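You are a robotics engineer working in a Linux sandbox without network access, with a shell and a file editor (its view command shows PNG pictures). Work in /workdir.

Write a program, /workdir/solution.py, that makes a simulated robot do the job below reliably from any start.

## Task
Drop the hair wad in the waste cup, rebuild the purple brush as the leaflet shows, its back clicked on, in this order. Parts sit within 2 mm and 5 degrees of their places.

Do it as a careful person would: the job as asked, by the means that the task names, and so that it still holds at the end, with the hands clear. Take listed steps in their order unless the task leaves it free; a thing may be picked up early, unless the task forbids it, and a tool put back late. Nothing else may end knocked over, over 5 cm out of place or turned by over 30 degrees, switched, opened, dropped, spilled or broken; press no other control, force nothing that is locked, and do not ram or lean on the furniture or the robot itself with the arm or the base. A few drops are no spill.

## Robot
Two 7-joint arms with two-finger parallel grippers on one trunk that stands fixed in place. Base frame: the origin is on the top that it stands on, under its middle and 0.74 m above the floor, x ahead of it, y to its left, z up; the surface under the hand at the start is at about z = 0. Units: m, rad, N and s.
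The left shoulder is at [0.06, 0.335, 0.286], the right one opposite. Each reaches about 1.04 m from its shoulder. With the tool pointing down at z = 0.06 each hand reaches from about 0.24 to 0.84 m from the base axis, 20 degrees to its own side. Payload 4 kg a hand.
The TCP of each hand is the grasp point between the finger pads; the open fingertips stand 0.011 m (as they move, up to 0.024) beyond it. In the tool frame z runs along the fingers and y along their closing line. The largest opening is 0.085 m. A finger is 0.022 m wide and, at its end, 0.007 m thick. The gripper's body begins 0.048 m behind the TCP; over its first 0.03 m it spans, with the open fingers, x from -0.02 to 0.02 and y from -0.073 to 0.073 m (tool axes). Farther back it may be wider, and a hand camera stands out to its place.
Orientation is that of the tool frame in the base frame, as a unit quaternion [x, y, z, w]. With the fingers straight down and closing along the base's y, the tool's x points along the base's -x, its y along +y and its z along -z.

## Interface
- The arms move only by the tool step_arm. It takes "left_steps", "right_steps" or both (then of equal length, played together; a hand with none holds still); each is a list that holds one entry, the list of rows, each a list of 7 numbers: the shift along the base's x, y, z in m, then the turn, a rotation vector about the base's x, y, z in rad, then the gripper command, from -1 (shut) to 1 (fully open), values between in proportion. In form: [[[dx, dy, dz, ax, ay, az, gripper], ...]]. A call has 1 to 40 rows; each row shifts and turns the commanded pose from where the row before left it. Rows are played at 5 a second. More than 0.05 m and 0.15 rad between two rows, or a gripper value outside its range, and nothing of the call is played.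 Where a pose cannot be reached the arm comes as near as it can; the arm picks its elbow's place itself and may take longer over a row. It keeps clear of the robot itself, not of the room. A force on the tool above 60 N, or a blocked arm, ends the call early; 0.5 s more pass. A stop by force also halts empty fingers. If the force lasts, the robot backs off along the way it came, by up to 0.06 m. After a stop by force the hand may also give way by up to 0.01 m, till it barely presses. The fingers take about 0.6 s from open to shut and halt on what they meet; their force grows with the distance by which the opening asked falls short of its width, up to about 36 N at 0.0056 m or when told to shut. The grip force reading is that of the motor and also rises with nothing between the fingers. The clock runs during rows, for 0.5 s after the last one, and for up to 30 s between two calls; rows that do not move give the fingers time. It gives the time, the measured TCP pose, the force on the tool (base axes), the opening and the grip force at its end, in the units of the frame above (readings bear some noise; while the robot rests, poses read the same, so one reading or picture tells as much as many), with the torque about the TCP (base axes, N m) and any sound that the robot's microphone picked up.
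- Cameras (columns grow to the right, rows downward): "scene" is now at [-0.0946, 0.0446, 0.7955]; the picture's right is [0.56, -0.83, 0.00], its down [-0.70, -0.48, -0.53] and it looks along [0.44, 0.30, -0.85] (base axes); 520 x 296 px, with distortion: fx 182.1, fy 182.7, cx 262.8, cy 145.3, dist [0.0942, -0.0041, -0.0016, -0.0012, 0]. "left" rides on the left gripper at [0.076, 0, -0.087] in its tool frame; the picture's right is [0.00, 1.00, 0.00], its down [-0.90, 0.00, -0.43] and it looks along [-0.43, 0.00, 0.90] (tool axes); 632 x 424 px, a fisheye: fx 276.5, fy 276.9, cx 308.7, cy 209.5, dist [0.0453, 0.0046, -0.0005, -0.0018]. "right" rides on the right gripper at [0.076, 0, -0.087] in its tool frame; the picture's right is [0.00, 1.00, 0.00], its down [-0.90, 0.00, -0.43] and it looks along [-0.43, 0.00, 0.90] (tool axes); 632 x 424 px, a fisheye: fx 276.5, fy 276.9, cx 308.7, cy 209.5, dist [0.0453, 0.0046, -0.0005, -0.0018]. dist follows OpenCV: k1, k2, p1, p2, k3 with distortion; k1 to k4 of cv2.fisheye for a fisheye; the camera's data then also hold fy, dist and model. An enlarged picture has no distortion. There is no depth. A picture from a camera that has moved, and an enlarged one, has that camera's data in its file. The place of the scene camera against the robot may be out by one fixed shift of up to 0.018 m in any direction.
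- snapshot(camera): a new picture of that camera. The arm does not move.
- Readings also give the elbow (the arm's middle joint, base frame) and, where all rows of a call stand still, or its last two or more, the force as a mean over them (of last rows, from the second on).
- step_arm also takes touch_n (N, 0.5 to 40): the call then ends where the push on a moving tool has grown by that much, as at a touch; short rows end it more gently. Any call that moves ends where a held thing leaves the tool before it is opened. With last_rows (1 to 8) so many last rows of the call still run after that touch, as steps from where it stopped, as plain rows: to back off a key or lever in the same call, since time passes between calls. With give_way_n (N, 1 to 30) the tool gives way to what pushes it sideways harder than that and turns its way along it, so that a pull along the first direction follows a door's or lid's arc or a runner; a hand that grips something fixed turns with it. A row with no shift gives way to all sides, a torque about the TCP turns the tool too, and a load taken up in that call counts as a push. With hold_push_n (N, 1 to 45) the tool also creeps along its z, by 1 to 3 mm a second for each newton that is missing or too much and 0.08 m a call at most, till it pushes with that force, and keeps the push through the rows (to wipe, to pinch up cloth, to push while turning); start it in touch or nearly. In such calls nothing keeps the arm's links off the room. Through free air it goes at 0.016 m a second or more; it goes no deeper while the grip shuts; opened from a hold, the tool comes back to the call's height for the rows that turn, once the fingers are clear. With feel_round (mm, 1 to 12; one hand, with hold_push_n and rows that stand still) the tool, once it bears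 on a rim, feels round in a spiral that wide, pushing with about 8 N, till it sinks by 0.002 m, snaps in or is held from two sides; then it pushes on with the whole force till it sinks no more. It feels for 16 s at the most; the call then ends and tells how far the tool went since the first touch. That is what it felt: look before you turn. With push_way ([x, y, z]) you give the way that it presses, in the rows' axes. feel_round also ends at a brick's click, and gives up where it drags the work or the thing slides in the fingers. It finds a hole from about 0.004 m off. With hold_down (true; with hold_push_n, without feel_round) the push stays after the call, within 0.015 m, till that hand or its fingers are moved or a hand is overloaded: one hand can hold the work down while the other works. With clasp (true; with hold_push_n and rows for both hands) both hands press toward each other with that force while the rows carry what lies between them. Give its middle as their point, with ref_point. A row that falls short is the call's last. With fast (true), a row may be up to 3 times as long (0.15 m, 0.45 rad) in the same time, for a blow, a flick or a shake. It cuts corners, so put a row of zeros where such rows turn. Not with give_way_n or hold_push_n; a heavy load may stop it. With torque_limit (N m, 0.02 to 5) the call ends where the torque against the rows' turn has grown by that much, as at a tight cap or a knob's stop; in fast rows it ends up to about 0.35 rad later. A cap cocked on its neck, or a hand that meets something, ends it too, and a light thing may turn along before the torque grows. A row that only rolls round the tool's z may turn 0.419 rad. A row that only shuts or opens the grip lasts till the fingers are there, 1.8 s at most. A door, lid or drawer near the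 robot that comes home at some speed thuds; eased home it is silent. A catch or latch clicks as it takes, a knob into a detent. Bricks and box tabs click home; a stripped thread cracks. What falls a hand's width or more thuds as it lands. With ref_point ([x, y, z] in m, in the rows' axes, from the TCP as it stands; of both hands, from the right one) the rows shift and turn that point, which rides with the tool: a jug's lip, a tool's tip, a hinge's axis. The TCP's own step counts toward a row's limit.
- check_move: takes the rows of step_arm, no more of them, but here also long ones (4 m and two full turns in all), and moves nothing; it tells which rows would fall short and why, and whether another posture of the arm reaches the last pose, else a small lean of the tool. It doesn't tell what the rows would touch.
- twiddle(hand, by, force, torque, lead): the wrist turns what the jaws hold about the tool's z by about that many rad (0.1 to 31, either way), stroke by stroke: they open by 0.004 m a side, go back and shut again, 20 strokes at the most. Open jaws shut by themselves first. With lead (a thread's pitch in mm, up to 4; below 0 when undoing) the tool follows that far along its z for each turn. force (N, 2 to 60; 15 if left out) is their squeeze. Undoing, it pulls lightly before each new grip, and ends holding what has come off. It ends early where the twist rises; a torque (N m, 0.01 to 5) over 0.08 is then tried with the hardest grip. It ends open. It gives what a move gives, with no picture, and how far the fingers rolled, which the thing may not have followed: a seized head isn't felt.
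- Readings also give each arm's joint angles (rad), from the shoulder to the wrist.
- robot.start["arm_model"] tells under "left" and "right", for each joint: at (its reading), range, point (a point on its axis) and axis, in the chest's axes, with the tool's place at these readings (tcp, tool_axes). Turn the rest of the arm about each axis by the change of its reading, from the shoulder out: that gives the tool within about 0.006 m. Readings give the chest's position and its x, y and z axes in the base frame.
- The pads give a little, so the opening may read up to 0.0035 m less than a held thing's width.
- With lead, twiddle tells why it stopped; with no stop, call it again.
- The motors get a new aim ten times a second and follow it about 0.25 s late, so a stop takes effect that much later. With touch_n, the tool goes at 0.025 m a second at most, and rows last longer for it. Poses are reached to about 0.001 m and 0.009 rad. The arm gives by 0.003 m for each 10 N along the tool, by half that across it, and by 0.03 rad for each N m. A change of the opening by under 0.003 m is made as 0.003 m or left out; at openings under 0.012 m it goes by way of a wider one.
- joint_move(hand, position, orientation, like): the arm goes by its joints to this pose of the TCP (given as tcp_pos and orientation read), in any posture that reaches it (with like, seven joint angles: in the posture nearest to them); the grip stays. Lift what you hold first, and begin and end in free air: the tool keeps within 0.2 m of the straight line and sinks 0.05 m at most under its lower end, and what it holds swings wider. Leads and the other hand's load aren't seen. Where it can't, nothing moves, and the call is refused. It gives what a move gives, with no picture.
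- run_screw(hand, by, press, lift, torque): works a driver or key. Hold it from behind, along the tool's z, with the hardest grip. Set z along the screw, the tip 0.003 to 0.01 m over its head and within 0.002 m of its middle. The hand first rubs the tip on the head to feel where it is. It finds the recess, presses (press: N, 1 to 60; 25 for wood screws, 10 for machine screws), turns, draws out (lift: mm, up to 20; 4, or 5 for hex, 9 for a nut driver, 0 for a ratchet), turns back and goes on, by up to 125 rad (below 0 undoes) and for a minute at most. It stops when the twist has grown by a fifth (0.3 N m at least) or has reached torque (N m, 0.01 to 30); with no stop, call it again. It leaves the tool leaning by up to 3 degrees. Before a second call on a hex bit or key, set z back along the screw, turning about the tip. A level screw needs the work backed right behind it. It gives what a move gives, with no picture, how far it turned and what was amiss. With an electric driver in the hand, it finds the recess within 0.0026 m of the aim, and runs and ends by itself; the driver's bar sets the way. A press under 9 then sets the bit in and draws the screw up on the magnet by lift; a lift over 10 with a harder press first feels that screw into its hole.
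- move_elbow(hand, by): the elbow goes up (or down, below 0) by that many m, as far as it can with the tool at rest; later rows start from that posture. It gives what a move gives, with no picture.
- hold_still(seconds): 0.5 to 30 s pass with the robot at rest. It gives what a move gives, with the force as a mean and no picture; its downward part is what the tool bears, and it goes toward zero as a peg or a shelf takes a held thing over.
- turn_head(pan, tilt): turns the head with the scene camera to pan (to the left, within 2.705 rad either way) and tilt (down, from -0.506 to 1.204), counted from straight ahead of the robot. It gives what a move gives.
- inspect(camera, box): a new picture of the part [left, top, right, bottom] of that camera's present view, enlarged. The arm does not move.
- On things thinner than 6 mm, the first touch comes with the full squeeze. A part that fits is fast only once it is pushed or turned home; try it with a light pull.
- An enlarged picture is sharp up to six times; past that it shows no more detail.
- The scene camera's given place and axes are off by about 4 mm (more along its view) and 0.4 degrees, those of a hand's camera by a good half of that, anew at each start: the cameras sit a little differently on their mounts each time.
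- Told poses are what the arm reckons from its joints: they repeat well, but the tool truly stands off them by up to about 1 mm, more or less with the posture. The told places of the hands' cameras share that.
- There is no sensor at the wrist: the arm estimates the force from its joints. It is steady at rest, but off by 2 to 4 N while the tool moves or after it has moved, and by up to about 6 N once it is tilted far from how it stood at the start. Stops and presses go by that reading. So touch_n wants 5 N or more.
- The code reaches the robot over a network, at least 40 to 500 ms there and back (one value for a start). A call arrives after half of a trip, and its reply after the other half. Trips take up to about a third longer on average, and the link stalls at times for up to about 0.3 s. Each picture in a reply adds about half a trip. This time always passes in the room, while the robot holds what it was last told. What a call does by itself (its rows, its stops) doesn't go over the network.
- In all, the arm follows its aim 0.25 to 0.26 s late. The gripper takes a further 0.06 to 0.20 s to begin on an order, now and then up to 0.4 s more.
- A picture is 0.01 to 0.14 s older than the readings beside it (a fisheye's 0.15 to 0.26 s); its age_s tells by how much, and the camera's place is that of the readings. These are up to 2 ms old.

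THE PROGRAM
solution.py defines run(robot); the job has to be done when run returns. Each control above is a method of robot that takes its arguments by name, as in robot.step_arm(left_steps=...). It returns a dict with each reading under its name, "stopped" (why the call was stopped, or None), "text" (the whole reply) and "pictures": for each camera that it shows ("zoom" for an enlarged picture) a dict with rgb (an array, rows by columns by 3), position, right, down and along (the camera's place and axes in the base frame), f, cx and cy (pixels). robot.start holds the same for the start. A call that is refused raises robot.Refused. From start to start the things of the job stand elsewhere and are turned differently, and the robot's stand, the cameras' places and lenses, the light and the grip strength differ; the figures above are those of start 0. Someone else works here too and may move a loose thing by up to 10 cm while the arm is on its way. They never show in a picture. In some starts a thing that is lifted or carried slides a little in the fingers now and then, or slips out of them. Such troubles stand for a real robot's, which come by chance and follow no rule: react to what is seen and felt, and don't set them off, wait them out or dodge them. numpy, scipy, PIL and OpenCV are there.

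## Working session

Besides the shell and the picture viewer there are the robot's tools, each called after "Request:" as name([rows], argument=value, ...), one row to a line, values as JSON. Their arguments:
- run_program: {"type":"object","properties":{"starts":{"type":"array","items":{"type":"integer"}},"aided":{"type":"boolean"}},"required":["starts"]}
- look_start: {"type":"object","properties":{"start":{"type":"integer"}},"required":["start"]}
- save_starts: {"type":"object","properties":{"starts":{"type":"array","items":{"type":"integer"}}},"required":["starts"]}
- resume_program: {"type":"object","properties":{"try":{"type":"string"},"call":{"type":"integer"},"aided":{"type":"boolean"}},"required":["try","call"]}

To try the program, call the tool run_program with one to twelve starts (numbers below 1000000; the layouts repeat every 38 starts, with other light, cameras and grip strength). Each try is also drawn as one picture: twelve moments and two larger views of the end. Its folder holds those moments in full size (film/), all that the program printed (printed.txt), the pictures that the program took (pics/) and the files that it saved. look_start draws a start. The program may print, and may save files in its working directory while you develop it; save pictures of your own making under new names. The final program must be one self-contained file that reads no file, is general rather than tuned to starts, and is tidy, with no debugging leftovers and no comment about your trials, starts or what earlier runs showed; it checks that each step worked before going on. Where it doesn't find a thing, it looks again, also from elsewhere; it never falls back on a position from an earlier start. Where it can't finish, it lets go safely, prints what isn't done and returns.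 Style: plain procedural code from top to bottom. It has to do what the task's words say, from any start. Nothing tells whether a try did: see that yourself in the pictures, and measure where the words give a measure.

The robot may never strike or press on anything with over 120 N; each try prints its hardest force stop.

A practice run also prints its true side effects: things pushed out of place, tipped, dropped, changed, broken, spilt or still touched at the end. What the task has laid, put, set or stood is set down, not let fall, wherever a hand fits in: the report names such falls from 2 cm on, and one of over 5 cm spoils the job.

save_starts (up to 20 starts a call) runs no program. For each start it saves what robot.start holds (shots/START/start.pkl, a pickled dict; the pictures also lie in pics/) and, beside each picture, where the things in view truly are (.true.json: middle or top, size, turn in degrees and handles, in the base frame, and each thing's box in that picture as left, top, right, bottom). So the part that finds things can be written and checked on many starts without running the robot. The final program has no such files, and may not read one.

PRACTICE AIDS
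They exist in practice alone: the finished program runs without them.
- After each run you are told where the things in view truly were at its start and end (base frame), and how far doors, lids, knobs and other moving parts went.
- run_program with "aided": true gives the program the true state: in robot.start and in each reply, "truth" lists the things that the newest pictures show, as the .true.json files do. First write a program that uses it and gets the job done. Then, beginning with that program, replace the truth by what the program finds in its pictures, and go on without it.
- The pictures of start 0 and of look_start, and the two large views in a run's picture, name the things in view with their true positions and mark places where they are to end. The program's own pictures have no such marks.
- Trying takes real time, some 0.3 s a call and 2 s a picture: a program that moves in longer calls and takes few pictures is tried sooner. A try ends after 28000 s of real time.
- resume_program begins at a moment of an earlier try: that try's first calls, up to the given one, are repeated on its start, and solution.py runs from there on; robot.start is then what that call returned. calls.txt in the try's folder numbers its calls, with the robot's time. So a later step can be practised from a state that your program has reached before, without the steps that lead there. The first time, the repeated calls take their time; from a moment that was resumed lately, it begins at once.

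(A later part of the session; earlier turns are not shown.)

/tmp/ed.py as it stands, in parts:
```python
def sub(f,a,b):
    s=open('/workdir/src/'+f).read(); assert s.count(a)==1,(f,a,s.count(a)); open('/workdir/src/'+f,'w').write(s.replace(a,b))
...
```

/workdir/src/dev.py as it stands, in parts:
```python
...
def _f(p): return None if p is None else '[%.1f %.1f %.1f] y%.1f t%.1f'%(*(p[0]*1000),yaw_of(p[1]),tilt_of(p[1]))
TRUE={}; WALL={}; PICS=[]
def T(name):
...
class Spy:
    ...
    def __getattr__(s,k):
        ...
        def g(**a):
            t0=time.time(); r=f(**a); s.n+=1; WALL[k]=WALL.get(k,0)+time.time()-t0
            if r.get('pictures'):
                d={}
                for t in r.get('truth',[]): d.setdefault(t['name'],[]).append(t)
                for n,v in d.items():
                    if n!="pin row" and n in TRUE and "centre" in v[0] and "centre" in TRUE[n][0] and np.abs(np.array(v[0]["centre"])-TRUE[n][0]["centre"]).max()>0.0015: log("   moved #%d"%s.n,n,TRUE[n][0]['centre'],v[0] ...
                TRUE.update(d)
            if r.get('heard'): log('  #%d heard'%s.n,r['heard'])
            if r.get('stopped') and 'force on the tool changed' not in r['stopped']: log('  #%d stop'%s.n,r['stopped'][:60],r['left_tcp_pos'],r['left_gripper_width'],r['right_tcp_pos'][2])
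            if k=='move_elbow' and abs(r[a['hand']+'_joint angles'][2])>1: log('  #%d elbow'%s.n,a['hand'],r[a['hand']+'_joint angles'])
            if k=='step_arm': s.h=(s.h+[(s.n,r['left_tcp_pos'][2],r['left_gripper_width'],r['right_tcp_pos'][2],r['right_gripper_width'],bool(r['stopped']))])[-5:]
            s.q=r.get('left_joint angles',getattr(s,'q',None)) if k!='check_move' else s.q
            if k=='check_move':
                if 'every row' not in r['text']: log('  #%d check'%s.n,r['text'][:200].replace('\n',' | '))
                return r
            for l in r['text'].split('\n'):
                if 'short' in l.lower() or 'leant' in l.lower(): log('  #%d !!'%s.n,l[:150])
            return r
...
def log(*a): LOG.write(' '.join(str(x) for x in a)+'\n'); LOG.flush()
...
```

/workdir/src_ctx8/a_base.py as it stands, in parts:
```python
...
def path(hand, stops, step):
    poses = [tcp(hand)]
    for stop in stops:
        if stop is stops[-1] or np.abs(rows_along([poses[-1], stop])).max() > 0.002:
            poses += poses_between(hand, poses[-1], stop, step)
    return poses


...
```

```bash
cd /workdir; cp -r src src_ctx9; cat src/b_see.py src/d_wad.py src/xe.py src/xdrop.py
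```

```text
# ---------------------------------------------------------------- pictures

def camera_pose(picture):
    axes = np.c_[picture["right"], picture["down"], picture["along"]]
    return nudged((np.array(picture["position"]), axes), picture.get("mount", MOUNT))


def project(picture, points):
    x, y, z = np.moveaxis(within(camera_pose(picture), points), -1, 0)
    if picture.get("model") != "fisheye":
        return np.stack([picture["cx"] + picture["f"] * x / z, picture["cy"] + picture["f"] * y / z], -1)
    radius = np.hypot(x, y) + 1e-12
    angle = np.arctan2(radius, z)
    scale = angle * np.polyval(np.r_[picture["dist"][::-1], 1], angle ** 2) / radius
    return np.stack([picture["cx"] + picture["f"] * x * scale, picture["cy"] + picture["fy"] * y * scale], -1)


def colours(picture, pixels):
    """The colours at a two-dimensional array of pixel places."""
    return cv2.remap(picture["rgb"].astype(np.float32), pixels.astype(np.float32), None, cv2.INTER_LINEAR,
                     borderMode=cv2.BORDER_REPLICATE)


def in_view(picture, pixels):
    height, width = picture["rgb"].shape[:2]
    u, v = pixels[..., 0], pixels[..., 1]
    inside = (u > 2) & (v > 2) & (u < width - 3) & (v < height - 3)
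    if picture.get("model") == "fisheye":
        inside &= np.hypot(u - picture["cx"], v - picture["cy"]) < 1.13 * picture["f"]
    return inside


def look(robot):
    play(robot, "left", [np.zeros(6)])
    return dict(robot.snapshot(camera="left")["pictures"]["left"])


def look_closely(robot, points):
    """An enlarged picture round these points."""
    play(robot, "left", [np.zeros(6)])
    first = robot.start["pictures"]["left"]
    then = np.array(robot.start["left_tcp_pos"]), Rotation.from_quat(robot.start["left_orientation"]).as_matrix()
    pixels = project(first, at(then, within(tcp("left"), points)))
    size = np.array(first["rgb"].shape[1::-1])
    half = np.clip(np.ptp(pixels, axis=0).max() / 2 + 14, 53, size[1] / 2 - 1)
    middle = np.clip((pixels.min(0) + pixels.max(0)) / 2, half, size - half)
    box = [int(v) for v in np.r_[middle - half, middle + half]]
    return dict(robot.inspect(camera="left", box=box)["pictures"]["zoom"])


# ---------------------------------------------------------------- finding things

def ramp(value, low, high):
    return np.clip((value - low) / (high - low), 0, 1).astype(np.float32)


def tangle(image):
    """How strong an image's fine grain is in its weakest direction, and that against the strongest, as logarithms."""
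    dy, dx = np.gradient(image)
    both, aligned = gaussian_filter(dx ** 2 + dy ** 2, 2), np.abs(gaussian_filter((dx + 1j * dy) ** 2, 2))
    weakest, strongest = np.log(np.maximum([both - aligned, both + aligned], 1e-6) / 2) / 2
    return weakest, weakest - strongest


def tint_map(picture, tint):
    """How much each pixel of a whole picture has a tint, from 0 to 1."""
    maps = picture.setdefault("maps", {})
    if not maps:
        red, green, blue = np.moveaxis(np.log(cv2.GaussianBlur(picture["rgb"].astype(np.float32), (0, 0), 0.7) + 4), -1, 0)
        red, blue = red - green, blue - green
        light = green - cv2.medianBlur((40 * green).astype(np.uint8), 151) / 40
        maps["red"] = ramp(red, 0.25, 0.45)
        maps["purple"] = ramp(np.minimum(red + blue, blue), -0.07, 0.13)
        maps["blue"] = ramp(blue - red, 0.1, 0.3)
        maps["yellow"] = ramp(blue, -0.2, -0.55) * ramp(blue, -0.85, -0.7) * ramp(light, -0.5, -0.1)
        maps["white"] = ramp(blue, -0.35, -0.05) * ramp(blue, 0.25, 0.15) * ramp(light, -0.5, 0.1)
        (grain, evenness), (warmth, flush, shade) = tangle(green), gaussian_filter([red - blue, red + blue, light], (0, 2, 2))
        maps["hair"] = (ramp(grain, -3.75, -3.35) * ramp(evenness, -1.6, -0.65) * ramp(shade, 0.13, -0.5)
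                        * ramp(warmth, 0.13, 0.35) * ramp(warmth, 0.85, 0.7) * ramp(flush, -0.28, -0.14))
        maps["litter"] = np.maximum.reduce([maps["red"], ramp(blue, 0.05, 0.15), ramp(blue, -0.5, -0.6), maps["hair"]])
    return maps[tint]


def slab(x, y, half_length, half_width, middle=0.0):
    return (np.abs(x - middle) <= half_length) & (np.abs(y) <= half_width)


def pattern(name, x, y):
    """Where a thing shows which tint, seen from above: (tint, area with it, area without it)."""
    if name == "brush":
        shaft = slab(x, y, 0.04, 0.011, -0.07) | slab(x, y, 0.007, 0.011, 0.012)
        band = slab(x, y, 0.015, 0.009, -0.012)
        return [("yellow", shaft, slab(x, y, 0.07, 0.022, -0.05)), ("white", band, slab(x, y, 0.04, 0.018, -0.02))]
    if name == "cup":
        return [("blue", np.hypot(x, y) < 0.052, np.hypot(x, y) < 0.066)]
    if name == "frame":
        rim = slab(x, y, 0.049, 0.029) & ~slab(x, y, 0.043, 0.023)
        return [("purple", rim, slab(x, y, 0.056, 0.036)),
                ("purple", slab(x, y, 0.035, 0.011, -0.14), slab(x, y, 0.035, 0.025, -0.14))]
    length, width, _ = HALF[name]
    return [(TINTS[name], slab(x, y, length, width), slab(x, y, length + 0.01, width + 0.01))]


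def match(picture, name, centre, span, yaws, step):
    """The best level pose for a thing's pattern within a span round a centre, and its score."""
    size = int({"brush": 0.125, "frame": 0.18}.get(name, 0.07) / step)
    count = int(span / step) + size
    x, y = np.mgrid[-count:count + 1, -count:count + 1] * step
    pixels = project(picture, centre + np.stack([x, y, 0 * x], -1)).astype(np.float32)
    seen = in_view(picture, pixels)
    near = slice(count - size, count + size + 1)
    views = {tint: seen * cv2.remap(tint_map(picture, tint), pixels, None, cv2.INTER_LINEAR)
             for tint, _, _ in pattern(name, 0.0, 0.0)}
    best = -1.0, None
    for yaw in yaws:
        cos, sin = np.cos(np.radians(yaw)), np.sin(np.radians(yaw))
        parts = pattern(name, (cos * x + sin * y)[near, near], (cos * y - sin * x)[near, near])
        scores = 1.0
        for tint, inner, outer in parts:
            kernel = inner / inner.sum() - (outer & ~inner) / (outer & ~inner).sum()
            contrast = cv2.matchTemplate(views[tint], kernel.astype(np.float32), cv2.TM_CCORR)
            scores = scores * np.maximum(contrast, 0) ** (1 / len(parts))
        i, j = np.unravel_index(np.argmax(scores), scores.shape)
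        if scores[i, j] > best[0]:
            best = scores[i, j], (centre + [x[i + size, 0], y[0, j + size], 0], yawed(yaw))
    return best


def search(picture, name, near, span):
    """The level pose of a thing that lies within a span of a point, or None where it is not seen."""
    height, least = LOOKS[name]
    turns = {"cup": 1, "brush": 360, "frame": 360}.get(name, 180)
    _, (place, R) = match(picture, name, np.r_[near[:2], floor(near) + height], span, range(0, turns, 5), 0.003)
    if np.abs(place - near)[:2].max() > span - 0.004:
        return None
    ray = place - camera_pose(picture)[0]
    yaws = [0] if name == "cup" else yaw_of(R) + np.arange(-5, 5.1)
    found = []
    for rise in 0.0, 0.017, 0.034:
        centre = place + ray / ray[2] * (floor(place) + height + rise - place[2])
        score, pose = match(picture, name, centre, 0.008, yaws, 0.001)
        found.append((score - 3 * rise, pose))
        if not overlaps(name, pose):
            break
    score, pose = max(found, key=lambda option: option[0])
    return pose if score > least else None


# ---------------------------------------------------------------- things that lie askew

def scattered(near, ranges):
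    """Many random poses round a point, within ranges of x, y, z, yaw, pitch and roll."""
    guesses = np.random.default_rng(0).uniform(-1, 1, (20000, 6)) * ranges
    return near + guesses[:, :3], Rotation.from_euler("ZYX", guesses[:, 3:]).as_matrix()


def evolve(rate, poses, spread, rounds):
    """Improve many poses by trial: the best rated are copied with ever smaller random changes. The best comes first."""
    random = np.random.default_rng(0)
    for shrink in 0.85 ** np.arange(rounds):
        best = np.argsort(-rate(poses))[np.arange(2000) % 100]
        change = random.normal(size=(2000, 6)) * spread * shrink * (random.random((2000, 6)) < 0.5)
        change[:100] = 0
        poses = poses[0][best] + (poses[1][best] @ change[:, :3, None])[..., 0], poses[1][best] @ turn(change[:, 3:])
    return poses


def mean_at(picture, name, poses, points):
    """For each of many poses, the mean of a picture's map over some of its points."""
    pixels = project(picture, poses[0][:, None] + points @ poses[1].transpose(0, 2, 1))
    return map_coordinates(picture[name], [pixels[..., 1], pixels[..., 0]], order=1).mean(1)


def rate_box(pictures, half, poses):
    """For a box at many poses, the evidence within its outline in pictures, summed face by face."""
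    total, face = 0.0, np.array(list(product((-1, 1), *[np.linspace(-0.85, 0.85, 5)] * 2)))
    for picture, axis in product(pictures, range(3)):
        rays = poses[0] - picture["position"]
        area = np.abs(np.sum(poses[1][:, :, axis] * rays, 1)) / np.linalg.norm(rays, axis=1) ** 3 / half[axis]
        total = total + area * mean_at(picture, "evidence", poses, np.roll(face, axis, 1) * half)
    return total


def loose_box(pictures, name, near):
    """The pose of the wad, the cushion or the back, however it lies near a point, from its tint in several pictures."""
    maps = [dict(picture, evidence=gaussian_filter(tint_map(picture, TINTS[name]), 2) - 0.4) for picture in pictures]
    poses = scattered(near, [0.03, 0.03, 0.03, np.pi, 1.0, np.pi / 2])
    places, turns = evolve(lambda poses: rate_box(maps, HALF[name], poses), poses, [0.006] * 3 + [0.3, 0.2, 0.2], 18)
    return places[0], turns[0] if turns[0, 2, 2] > 0 else turns[0] @ DOWN


# ---------------------------------------------------------------- measuring by edges

def outline(rings, eye, sides=(0, 1, 2, 3), hole=False):
    """Points on the silhouette of a stack of rectangles (half length, half width, height), seen from
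    an eye in their own frame, each with its edge's direction and the way out of the material."""
    rings = np.array(rings)
    edges = []
    for side in sides:
        axis, sign = side % 2, 1 if side < 2 else -1
        slope = (rings[:, axis] - sign * eye[axis]) / (eye[2] - rings[:, 2])
        ring = rings[np.argmin(slope) if hole else np.argmax(slope)]
        out, along = sign * np.eye(3)[axis], np.eye(3)[1 - axis]
        for t in np.linspace(-1, 1, 24 if axis else 14) * (rings[:, 1 - axis].min() - 0.005):
            edges.append([out * ring[axis] + along * t + UP * ring[2], along, -out if hole else out])
    return edges


def edges_of(name, eye, opening):
    """A thing's edges; the cushion is no wider than the opening of the fingers that squash it."""
    if name == "frame":
        edges = (outline([(0.049, 0.0292, 0.0)], eye, sides=(1, 3))
                 + outline([(0.0428, 0.024, 0.0), (0.0428, 0.024, -0.006)], eye, hole=True))
    elif name == "cushion":
        rings = np.array([(0.0457, 0.026, 0.008), (0.0457, 0.026, 0.0), (0.041, 0.0198, -0.008)])
        edges = outline(rings * [1, min(1.0, opening / 0.052), 1], eye)
    else:
        edges = outline([(0.0465, 0.0268, 0.007), (0.0478, 0.028, 0.0062), (0.0485, 0.0287, 0.004),
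                         (0.049, 0.0287, -0.007)], eye)
    return np.moveaxis(np.array(edges), 1, 0)


def edge_tint(name, rgb):
    red, green, blue = np.moveaxis(rgb, -1, 0)
    if name == "cushion":
        return (red - np.maximum(green, blue)) / (red + green + 20)
    return (blue - green) / (blue + green + 20)


def trace(picture, name, pose, edges, span):
    """For each edge point the pixel, within a span across the edge, where the thing's tint ends;
    with the picture's way across the edge there, and whether the edge is clear."""
    points, along, out = edges
    pixels = project(picture, at(pose, points))
    tangent = project(picture, at(pose, points + 0.001 * along)) - pixels
    tangent /= np.linalg.norm(tangent, axis=1)[:, None]
    normal = tangent[:, ::-1] * [-1, 1]
    normal *= np.sign(np.sum(normal * (project(picture, at(pose, points + 0.001 * out)) - pixels), 1))[:, None]
    pitch = max(0.5, span * picture["f"] / np.linalg.norm(pose[0] - picture["position"]) / 14)
    offsets = np.arange(-26, 27) * pitch
    line = pixels[:, None] + offsets[:, None] * normal[:, None]
    profile = np.mean([colours(picture, line + k * tangent[:, None]) for k in (-3, -1.5, 0, 1.5, 3)], 0)
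    tint = gaussian_filter1d(edge_tint(name, profile), 2, axis=1)
    drop = tint[:, 6:-18] - tint[:, 18:-6]
    index = np.argmax(drop, 1) + 12
    window = np.take_along_axis(profile, (index[:, None] + np.arange(-10, 11))[..., None], 1) ** 2.2
    outside = window[:, -3:].mean(1, keepdims=True)
    contrast = window[:, :3].mean(1, keepdims=True) - outside
    share = np.clip(np.sum((window - outside) * contrast, 2) / (np.sum(contrast ** 2, 2) + 1e-9), 0, 1)
    found = pixels + (offsets[index] + (share.sum(1) - 10.5) * pitch)[:, None] * normal
    return found, normal, (drop.max(1) > 0.05) & in_view(picture, found)


def softened(misfits, span):
    """Misfits in units of their doubt, the large ones toned down. A whole edge is good to about 0.2 mm."""
    return misfits / (1 + (6 * misfits / span) ** 2) ** 0.25 / 0.001


def fit(pictures, name, guess, doubt, spans=(0.008, 0.004, 0.002, 0.001), mount_doubt=1e-6):
    """Fit a thing's pose, and the camera's place on its mount, to the thing's edges in pictures.
    The doubts are how far the guesses may be out. Gives the pose, the mount and the share of edge that fits."""
    start = np.r_[np.zeros(6), MOUNT]
    doubts = np.r_[doubt, np.ones(6) * mount_doubt]
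    state = start
    for span in spans:
        pose, traced = nudged(guess, state[:6]), []
        for picture in pictures:
            picture = dict(picture, mount=state[6:])
            edges = edges_of(name, within(pose, camera_pose(picture)[0]), picture.get("squeezed", 0.085))
            scale = np.linalg.norm(pose[0] - picture["position"]) / picture["f"]
            traced.append((picture, edges[0], scale) + trace(picture, name, pose, edges, span))

        def misfits(values):
            moved = nudged(guess, values[:6])
            return np.concatenate([
                scale * np.sum((project(dict(seen, mount=values[6:]), at(moved, points)) - found) * normal, 1)[clear]
                for seen, points, scale, found, normal, clear in traced])

        state = least_squares(lambda values: np.r_[softened(misfits(values), span), (values - start) / doubts],
                              state, x_scale=np.minimum(doubts, 0.001)).x
    share = np.sum(np.abs(misfits(state)) < 0.0006) / sum(len(item[1]) for item in traced)
    return nudged(guess, state[:6]), state[6:], share


# ---------------------------------------------------------------- seeing pin rows

def greyness(rgb):
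    """How much colours are of the rows' neutral grey, from 0 to 1."""
    red, green, blue = np.moveaxis(rgb, -1, 0)
    return ramp((np.abs(red - green) + np.abs(blue - green)) / (green + 10), 0.45, 0.15) * ramp(green, 25, 60)


def sampled(picture, pose, x, y):
    """The colours on a grid level with the top of a row at this pose."""
    x, y = np.meshgrid(x, y, indexing="ij")
    return colours(picture, project(picture, at(pose, np.stack([x, y, 0 * x + 0.0155], -1))))


def spine_at(picture, pose):
    """The pose of a row that stands within 6 mm to either side of a pose, or None."""
    across = np.arange(-98, 99) * 0.0001
    profile = np.log(sampled(picture, pose, np.linspace(-0.036, 0.03, 23), across).min(-1) + 8).mean(0)
    left, middle, right = [np.correlate(profile, np.repeat(weights, 11) / 11 / sum(weights)) for weights in (
        [1, 1, 0, 0, 0, 0, 0], [0, 0, 1, 1, 1, 0, 0], [0, 0, 0, 0, 0, 1, 1])]
    best = np.argmax(2 * middle - left - right)
    if middle[best] - max(left[best], right[best]) < 0.22:
        return None
    return shifted(pose, pose[1][:, 1] * across[best + 38])


def bar_end(picture, point, half, way):
    """The pixel, near a point, where a grey bar of this half width ends, going up (-1) or down (1) the
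    picture; and how clear that end is. A pin, being thin, may also lean to either side."""
    along, across = np.mgrid[-130:131, -50:51] * 0.0001
    scale = picture["f"] / within(camera_pose(picture), point)[2]
    pixels = project(picture, point) + scale * np.stack([across, way * along], -1)
    x, y = along[110:-110, 22:-22], np.abs(across[110:-110, 22:-22])
    grey = greyness(colours(picture, pixels))
    before, beyond, beside = [cv2.matchTemplate(grey, (area / area.sum()).astype(np.float32), cv2.TM_CCORR) for area in (
        (y < half) & (x < 0), (y < half) & (x > 0), (np.abs(y - half - 0.0005) < 0.0003) & (x < 0))]
    scores = before - np.maximum(beyond, beside) if half < 0.001 else before * (before - beyond) * (np.arange(45) == 22)
    i, j = np.unravel_index(np.argmax(scores), scores.shape)
    return pixels[i + 20, j + 28], scores[i, j]


def fit_ends(picture, guess):
    """The pose of a row in the fingers, from its nearest pin's tip and the two ends of its spine."""
    points = np.array([[0.0375, 0.0, -0.0308], [0.041, 0.0, -0.003], [-0.041, 0.0, 0.0]])
    top = shifted(guess, 0.0155 * guess[1][:, 2])
    found, scores = zip(*[bar_end(picture, point, *bar) for point, bar in zip(
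        at(top, points), [(0.0006, -1), (0.0018, -1), (0.0012, 1)])])
    doubts = np.array([0.003, 0.0003, 0.003, 0.05, 0.06, 0.001])
    blur = 0.001 * picture["f"]
    change = least_squares(lambda change: np.r_[
        (project(picture, at(nudged(top, change), points)) - found).ravel() / blur, change / doubts],
        np.zeros(6), x_scale=doubts).x
    top = nudged(top, change)
    return shifted(top, -0.0155 * top[1][:, 2]), np.array(scores)


# ---------------------------------------------------------------- the hair wad

def neck_grasp(hand, brush, offset, lean, opening, flipped):
    """A grasp on the yellow brush's handle, some way along it from the neck."""
    point = at(brush, NECK + [offset, 0.0, 0.00016 * abs(lean) - 0.009])
    tool = gripping((point, reversed_(brush)[1] if flipped else brush[1]), np.zeros(3), lean, 0.02)
    return Grasp(40 * abs(offset) + abs(lean) / 15 + 30 * (0.05 - opening) + flipped, hand, tool, opening, GRIPS["brush"])


def bring_brush(robot, goal, home, leeway):
    """Get the yellow brush to lie within a leeway of a pose, and give its pose as then seen.
    Notes where it was first taken from as its home."""
    for moved in False, True:
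        brush = find_brush(robot)
        ends = [[-0.08, 0.0, 0.0], [0.08, 0.0, 0.0]]
        if np.linalg.norm(at(brush, ends) - at(goal, ends), axis=1).max() < leeway:
            return brush
        if not moved:
            ways = product(np.arange(-8, 3) * 0.01, (0, 15, -15), (0.05, 0.036), (False, True))
            _, held = take(robot, "brush", brush, [neck_grasp("left", brush, *way) for way in ways])
            home[:] = home or [brush]
            there = carrying(held, goal)
            lift(robot, "left", "brush", brush)
            carry(robot, "left", "brush", shifted(there, 0.03 * UP), 0.095)
            set_down(robot, "left", there)
            SEEN["brush"] = goal
    raise Setback("the yellow brush does not lie where it was put")


def wad_on(robot, brush):
    return match(look(robot), "wad", at(brush, WAD_ON_BRUSH), 0.025, [yaw_of(brush[1])], 0.002)[0] > 0.5


def pull_wad(robot, brush):
    """The right hand holds the brush down while the left lifts the wad off it."""
    travel(robot, "left", (at(brush, [0.12, 0.02, 0.15]), leaning(0)))
    close_on(robot, neck_grasp("right", brush, 0.0, 25, 0.05, True))
    try:
        tool = gripping(brush, WAD_ON_BRUSH * [1, 1, 0] + 0.014 * UP, 0, 0.049)
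        close_on(robot, Grasp(0, "left", tool, 0.085, GRIPS["wad"]))
        go(robot, "left", shifted(tool, 0.07 * UP), step=0.005)
        if not (heard("pop") or holds("right")):
            set_down(robot, "left", tool)
            raise Setback("the brush came along with the wad")
        HELD["left"] = HELD["left"]._replace(tool=shifted(tool, [0.0, -0.07, -0.022]))
    finally:
        let_go(robot, "right", 0.05)
        rest(robot, "right")


def strip_brush(robot, home):
    """Lay the yellow brush on the free table, where both hands reach it, and pull the wad off."""
    if not heard("pop"):
        brush = bring_brush(robot, (free_spot(robot, "brush") + UP * LOOKS["brush"][0], np.eye(3)), home, 0.03)
        if wad_on(robot, brush):
            pull_wad(robot, brush)


def take_loose_wad(robot):
    """Take the wad, a thin mat, across its width or, where it stands on edge, by its upper edge."""
    wad, offsets, grasps = locate(robot, "wad"), np.arange(-2, 3) * 0.012, []
    level, roll = (wad[0], yawed(yaw_of(wad[1]))), wad[1][2, 1]
    for height, spare in product((0.0, 0.004), (0.026, 0.013)):
        cost = 400 * height - 40 * spare
        grasps += grasps_on(wad if tilt_of(wad[1]) > 15 else level, 1, grid(offsets, [height]), 0.049 + spare, (0.03, 0.06), 0.009, cost)
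        if abs(roll) > 0.55:
            edge = at(wad, grid(offsets, [0.0]) + [0.0, np.sign(roll) * (0.012 + height), 0.0])
            grasps += grasps_on(level, 1, within(level, edge), 0.021 + spare, (0.005, 0.032), 0.004, cost)
    take(robot, "wad", wad, grasps)
    lift(robot, "left", "wad", wad)


def wad_in_cup(robot):
    """Whether something brown shows in the blue cup's mouth."""
    cup = find(robot, "cup")
    picture, mouth = look(robot), block((0.04, 0.04, 0.0), 40)
    pixels = project(picture, cup[0] + mouth[np.linalg.norm(mouth, axis=1) < 0.04])[None]
    red, _, blue = colours(dict(picture, rgb=cv2.GaussianBlur(picture["rgb"], (0, 0), 1)), pixels)[0].T + 4
    return np.mean(red > 1.1 * blue) > 0.12


def drop_wad(robot):
    carry(robot, "left", "wad", shifted(tcp("left"), 0.01 * UP), 0.0)
    cup = find(robot, "cup", 0.22)
    R = tcp("left")[1]
    tool = np.r_[(cup[0] - R @ HELD["left"].load)[:2], floor(cup[0]) + 0.078], R
    carry(robot, "left", "wad", shifted(tool, 0.03 * UP), 0.12)
    go(robot, "left", tool, step=0.005, touch_n=6)
    let_go(robot, "left", 0.065)


def bin_wad(robot):
    """Get the wad, from the left hand or from wherever it lies, into the cup."""
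    if "left" not in HELD:
        if wad_in_cup(robot):
            return
        take_loose_wad(robot)
    drop_wad(robot)
    if not wad_in_cup(robot):
        raise Setback("the wad is not in the cup")


def return_brush(robot, home):
    """Put the yellow brush back, or as near to its home as the other things now allow."""
    if home:
        shifts = sorted(product(np.arange(-3, 4) * 0.01, np.arange(-3, 4) * 0.01, [0.0]), key=np.linalg.norm)
        bring_brush(robot, min((shifted(home[0], by) for by in shifts), key=lambda goal: overlaps("brush", goal)), home, 0.018)



# ======== dev: drops after a number of rows in the hand
FUSE=[None]
_play=play
def play(robot,hand,rows,**o):
    if FUSE[0] is not None and hand in HELD and HELD[hand].widths==GRIPS['row'] and np.abs(rows).max()>0 and NOW[hand+'_gripper_width']>0.002:
        if FUSE[0]<len(rows):
            n=FUSE[0]; FUSE[0]=None; rows=(list(rows)+[np.zeros(6)]*3)[:n+3]
            NOW.update(robot.step_arm(**{hand+'_steps':[[[float(v) for v in r]+[-1.0 if i<n else -0.6] for i,r in enumerate(rows)]]}))
            _play(robot,hand,[np.zeros(6)]); NOW['stopped']='injected'; log('#%d t0 INJECT row'%SPY.n,n,_f(tcp(hand))); return False
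        FUSE[0]-=len(rows)
    return _play(robot,hand,rows,**o)
def seed(robot): return np.random.default_rng(int(robot.start['pictures']['left']['rgb'].sum()))
def run(robot):
    NOW.update(robot.start); cover=np.zeros(10); r=seed(robot)
    ok=persist(robot,get_ready) and persist(robot,fit_cushion)
    res=[]
    for index in range(10):
        if not ok: break
        FUSE[0]=int(r.integers(3,28)) if index in (0,3,6,9) else None
        ok=persist(robot,fit_row,index,cover); res.append(int(ok))
    ok=ok and persist(robot,fit_back)
    persist(robot,clear_hands); print('ok',res,ok)

# ======== dev: injected drops
PLAN={}; COUNT={}
_carry=carry
def carry(robot,hand,name,pose,height):
    far=np.linalg.norm((pose[0]-tcp(hand)[0])[:2])>0.08
    COUNT[name]=COUNT.get(name,0)+far
    t=PLAN.get((name,COUNT[name])) if far else None
    if t is None: return _carry(robot,hand,name,pose,height)
    inject(robot,hand,name,rows_along(path(hand,route(hand,pose,height),0.04)),t)
def inject(robot,hand,name,rows,t):
    SEEN.pop(name,None)
    n=int(t*len(rows)); rows=(rows+[np.zeros(6)]*3)[:n+3]; w=min(1.0,2*(NOW[hand+'_gripper_width']+0.025)/0.085-1)
    NOW.update(robot.step_arm(**{hand+'_steps':[[[float(v) for v in r]+[-1.0 if i<n else w] for i,r in enumerate(rows[-40:])]]}))
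    TRAIL[:]=tcp(hand)[0]
    log('#%d t0 INJECT'%SPY.n,name,round(t,2),_f(tcp(hand)))
    raise Setback('injected drop')
_travel=travel
def travel(robot,hand,pose,height=0.13):
    if hand in HELD and HELD[hand].widths[1] in (0.058,0.06,0.032) and np.linalg.norm((pose[0]-tcp(hand)[0])[:2])>0.15:
        COUNT['w']=COUNT.get('w',0)+1
        if ('w',COUNT['w']) in PLAN: inject(robot,hand,'wad',rows_along(path(hand,route(hand,pose,height),0.04)),PLAN['w',COUNT['w']])
    return _travel(robot,hand,pose,height)
def seed(robot): return np.random.default_rng(int(robot.start['pictures']['left']['rgb'].sum()))
```

```bash
cd /workdir; python3 - <<'E'
import sys; sys.path.insert(0,'tools')
from ed import *
sub('dev.py',"t0=time.time(); r=f(**a); s.n+=1;","""if s.n>BUDGET: log('BUDGET'); raise SystemExit('budget')
            t0=time.time(); r=f(**a); s.n+=1;""")
sub('dev.py',"TRUE={}; WALL={}; PICS=[]","TRUE={}; WALL={}; PICS=[]; BUDGET=950")
E
cat tools/ed.py tools/ld.py tools/t18.py; grep -n "loose_row" runs/040_start5/log.txt | head -30; grep -n "loose_row" runs/040_start11/log.txt | head -20;  grep -n "loose_row" runs/040_start17/log.txt | head -20
```

```text
def sub(f,a,b):
    s=open('/workdir/src/'+f).read(); assert s.count(a)==1,(f,a,s.count(a)); open('/workdir/src/'+f,'w').write(s.replace(a,b))
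def cut(f,a,b,new):
    s=open('/workdir/src/'+f).read(); assert s.count(a)==1,(f,a,s.count(a)); i=s.index(a); j=s.index(b,i+1) if b else len(s); open('/workdir/src/'+f,'w').write(s[:i]+new+s[j:])
import sys, json, glob, pickle, os
import numpy as np, cv2
def load(path, hand=None):
    p=json.load(open(path[:-4]+'.json')); p={k:(np.array(v) if isinstance(v,list) else v) for k,v in p.items()}
    p['rgb']=cv2.imread(path)[...,::-1].copy(); p['hand']=hand or ('right' if 'right' in os.path.basename(path) else 'left')
    return p
def code(*files):
    g={}
    for f in files: exec(compile(open('/workdir/src/'+f).read(),f,'exec'),g)
    return g
def bright(rgb,g=0.65): return (255*(rgb/255.)**g).astype(np.uint8)[...,::-1].copy()
def tile(ims,cols,name='/workdir/view/a.png',w=None):
    if w: ims=[cv2.resize(i,(w,int(i.shape[0]*w/i.shape[1])),interpolation=cv2.INTER_AREA) for i in ims]
    H=max(i.shape[0] for i in ims); W=max(i.shape[1] for i in ims)
    ims=[np.pad(i if i.ndim==3 else np.dstack([i]*3),((0,H-i.shape[0]),(0,W-i.shape[1]),(0,0))) for i in ims]
    while len(ims)%cols: ims.append(ims[0]*0)
    cv2.imwrite(name,np.vstack([np.hstack(ims[i:i+cols]) for i in range(0,len(ims),cols)]))
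def pk(path):
    p=pickle.load(open(path,'rb'))
    if p['rgb'].ndim<3: p['rgb']=cv2.imdecode(p['rgb'],1)
    return p
def tr(p,key): return [(np.array(t['centre']),t.get('yaw'),t.get('tilt')) for k,v in p['truth'].items() if key in k for t in v if 'centre' in t]
def logged(pattern,word):
    for f in sorted(glob.glob(pattern+'/log.txt')):
        for l in open(f):
            w=l.split()
            if len(w)>2 and w[2]==word: yield os.path.dirname(f),int(w[0][1:]),l.strip()
import sys,time; sys.path.insert(0,'/workdir/tools')
from ld import *
ims=[]
for a in sys.argv[1:]:
    d,n=a.split(':'); fs=[f for f in sorted(glob.glob(f'runs/{d}/p*.pkl'),key=lambda f:int(os.path.basename(f)[1:-4])) if int(os.path.basename(f)[1:-4])<=int(n)][-3:]
    ims+=[bright(pk(f)['rgb']) for f in fs]
tile(ims,3,w=420)
115:#253 t359 loose_row [344. 448.  21.] x[1. 0. 0.] z[ 0.   -0.88 -0.48] near [0.36 0.46] T[([343, 448, 21], 0.0, 119)]
124:#283 t424 loose_row [428. -32.   1.] x[1.   0.   0.01] z[-0.    1.    0.05] near [ 0.43 -0.02] T[([428, -32, 1], -180.0, 88)]
142:#339 t539 loose_row [423. -29.   2.] x[-0.07 -1.    0.  ] z[-1.    0.07  0.04] near [ 0.43 -0.01] T[([423, -29, 1], 86.0, 88)]
146:#365 t600 loose_row [429. -30.   2.] x[1.   0.   0.01] z[-0.    1.    0.05] near [ 0.43 -0.02] T[([429, -30, 1], 0.0, 88)]
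161:#475 t770 loose_row [422. -23.   2.] x[-0.01 -1.    0.  ] z[-1.    0.01  0.04] near [ 0.43 -0.01] T[([422, -23, 1], -90.0, 88)]
165:#503 t834 loose_row [423. -32.   2.] x[-1.    0.   -0.01] z[0.   1.   0.05] near [ 0.42 -0.02] T[([423, -32, 1], 180.0, 88)]
188:#594 t979 loose_row [233. 474.  50.] x[-0.29 -0.96  0.  ] z[-0.96  0.29  0.04] near [0.24 0.47] T[([233, 473, 49], 73.0, 86)]
192:#619 t1037 loose_row [426. -35.   2.] x[ 1.   -0.02  0.01] z[0.02 1.   0.05] near [ 0.43 -0.02] T[([426, -34, 1], -1.0, 88)]
221:#727 t1206 loose_row [354. 323.  21.] x[-1.  0. -0.] z[0.   0.82 0.58] near [0.36 0.36] T[([353, 323, 21], 0.0, 56)]
225:#753 t1256 loose_row [426. -33.   1.] x[1.   0.01 0.  ] z[-0.01  1.    0.05] near [ 0.43 -0.02] T[([426, -32, 1], 1.0, 88)]
254:#862 t1430 loose_row None near [0.25 0.47] T[([246, 484, 49], 1.0, 88)]
255:#875 t1464 loose_row None near [0.25 0.52] T[([246, 484, 49], 1.0, 88)]
256:#888 t1496 loose_row None near [0.25 0.41] T[([246, 484, 49], 1.0, 88)]
257:#901 t1526 loose_row None near [0.37 0.52] T[([246, 484, 49], 1.0, 88)]
258:#914 t1561 loose_row None near [0.37 0.41] T[([246, 484, 49], 1.0, 88)]
259:#927 t1595 loose_row None near [0.25 0.3 ] T[([246, 484, 49], 1.0, 88)]
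260:#940 t1627 loose_row None near [0.37 0.3 ] T[([246, 484, 49], 1.0, 88)]
261:#953 t1658 loose_row None near [0.25 0.19] T[([246, 484, 49], 1.0, 88)]
262:#966 t1691 loose_row None near [0.37 0.19] T[([246, 484, 49], 1.0, 88)]
263:#979 t1729 loose_row None near [0.25 0.08] T[([246, 484, 49], 1.0, 88)]
264:#992 t1760 loose_row None near [0.37 0.08] T[([246, 484, 49], 1.0, 88)]
265:#1005 t1798 loose_row None near [ 0.24 -0.03] T[([246, 484, 49], 1.0, 88)]
266:#1018 t1827 loose_row None near [ 0.36 -0.03] T[([246, 484, 49], 1.0, 88)]
273:#1044 t1873 loose_row None near [0.25 0.47] T[([246, 484, 49], 1.0, 88)]
274:#1057 t1901 loose_row None near [0.25 0.52] T[([246, 484, 49], 1.0, 88)]
275:#1070 t1935 loose_row None near [0.25 0.41] T[([246, 484, 49], 1.0, 88)]
276:#1083 t1969 loose_row None near [0.37 0.52] T[([246, 484, 49], 1.0, 88)]
277:#1096 t2001 loose_row None near [0.37 0.41] T[([246, 484, 49], 1.0, 88)]
278:#1109 t2035 loose_row None near [0.25 0.3 ] T[([246, 484, 49], 1.0, 88)]
279:#1122 t2070 loose_row None near [0.37 0.3 ] T[([246, 484, 49], 1.0, 88)]
56:#166 t261 loose_row [307. 415.  49.] x[-0.34 -0.94  0.01] z[ 0.94 -0.34  0.09] near [0.29 0.42] T[([307, 415, 49], 70.0, 86)]
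66:#198 t324 loose_row [254. 438.  27.] x[-0.   -1.    0.01] z[0.41 0.01 0.91] near [0.25 0.48] T[([256, 439, 27], 90.0, 13)]
70:#223 t378 loose_row [473. -77.   2.] x[ 1.   -0.03  0.  ] z[0.03 1.   0.04] near [ 0.47 -0.08] T[([473, -77, 1], 179.0, 88)]
99:#327 t545 loose_row [418. 244.  27.] x[-0.81  0.58 -0.  ] z[0.58 0.81 0.07] near [0.41 0.31] T[([418, 244, 26], -36.0, 88)]
103:#352 t596 loose_row [474. -81.   2.] x[ 1.    0.01 -0.  ] z[-0.01  1.    0.05] near [ 0.47 -0.07] T[([474, -82, 1], 1.0, 88)]
132:#461 t774 loose_row None near [0.3  0.42] T[([297, 436, 49], 8.0, 88)]
133:#474 t808 loose_row None near [0.3  0.47] T[([297, 436, 49], 8.0, 88)]
134:#487 t839 loose_row None near [0.3  0.36] T[([297, 436, 49], 8.0, 88)]
135:#500 t874 loose_row None near [0.42 0.47] T[([297, 436, 49], 8.0, 88)]
136:#513 t911 loose_row None near [0.42 0.36] T[([297, 436, 49], 8.0, 88)]
137:#526 t947 loose_row None near [0.3  0.25] T[([297, 436, 49], 8.0, 88)]
138:#539 t983 loose_row None near [0.42 0.25] T[([297, 436, 49], 8.0, 88)]
139:#552 t1020 loose_row None near [0.3  0.14] T[([297, 436, 49], 8.0, 88)]
140:#565 t1057 loose_row None near [0.42 0.14] T[([297, 436, 49], 8.0, 88)]
141:#579 t1099 loose_row None near [0.29 0.03] T[([297, 436, 49], 8.0, 88)]
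142:#593 t1136 loose_row None near [0.41 0.03] T[([297, 436, 49], 8.0, 88)]
143:#606 t1180 loose_row None near [ 0.29 -0.08] T[([297, 436, 49], 8.0, 88)]
144:#619 t1219 loose_row None near [ 0.41 -0.08] T[([297, 436, 49], 8.0, 88)]
151:#643 t1268 loose_row None near [0.3  0.42] T[([297, 436, 49], 8.0, 88)]
152:#657 t1306 loose_row None near [0.3  0.47] T[([297, 436, 49], 8.0, 88)]
49:#127 t209 loose_row [288. 474.  37.] x[ 0.69  0.35 -0.63] z[-0.24  0.93  0.26] near [0.25 0.47] T[([282, 471, 40], 28.0, 74)]
59:#158 t269 loose_row [283. 466.  40.] x[-0.64 -0.52  0.56] z[-0.34  0.85  0.4 ] near [0.28 0.46] T[([283, 466, 39], 38.0, 68)]
68:#190 t318 loose_row [282. 465.  39.] x[-0.58 -0.61  0.53] z[-0.4   0.79  0.47] near [0.25 0.47] T[([282, 466, 39], 45.0, 64)]
72:#215 t364 loose_row [424. -34.   2.] x[-1.    0.03 -0.  ] z[0.03 1.   0.04] near [ 0.42 -0.01] T[([425, -34, 1], -2.0, 88)]
101:#327 t526 loose_row None near [0.24 0.47] T[([237, 473, 48], 82.0, 77)]
102:#340 t557 loose_row [237. 473.  49.] x[-0.13 -0.99  0.02] z[-0.96  0.13  0.24] near [0.24 0.52] T[([237, 473, 48], 82.0, 77)]
106:#365 t600 loose_row [423. -32.   1.] x[ 1. -0.  0.] z[0.   1.   0.04] near [ 0.42 -0.01] T[([424, -32, 1], 0.0, 88)]
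135:#478 t764 loose_row None near [0.25 0.47] T[([243, 469, 49], 90.0, 87)]
136:#491 t797 loose_row None near [0.24 0.52] T[([243, 469, 49], 90.0, 87)]
137:#504 t826 loose_row None near [0.24 0.41] T[([243, 469, 49], 90.0, 87)]
138:#517 t858 loose_row None near [0.36 0.52] T[([243, 469, 49], 90.0, 87)]
139:#530 t893 loose_row None near [0.36 0.41] T[([243, 469, 49], 90.0, 87)]
140:#543 t928 loose_row None near [0.24 0.3 ] T[([243, 469, 49], 90.0, 87)]
141:#556 t961 loose_row None near [0.36 0.3 ] T[([243, 469, 49], 90.0, 87)]
142:#570 t997 loose_row None near [0.24 0.19] T[([243, 469, 49], 90.0, 87)]
143:#583 t1034 loose_row None near [0.36 0.19] T[([243, 469, 49], 90.0, 87)]
144:#596 t1072 loose_row None near [0.24 0.08] T[([243, 469, 49], 90.0, 87)]
145:#610 t1105 loose_row [364. 166.  21.] x[-0.96  0.    0.26] z[-0.24  0.37 -0.9 ] near [0.36 0.08] T[([243, 469, 49], 90.0, 87)]
155:#641 t1169 loose_row None near [0.38 0.17] T[([243, 469, 49], 90.0, 87)]
156:#654 t1203 loose_row None near [0.36 0.19] T[([243, 469, 49], 90.0, 87)]
```

```bash
cd /workdir; python3 tools/t18.py 040_start5:862 040_start11:461 040_start17:478
```

```text
(no output)
```

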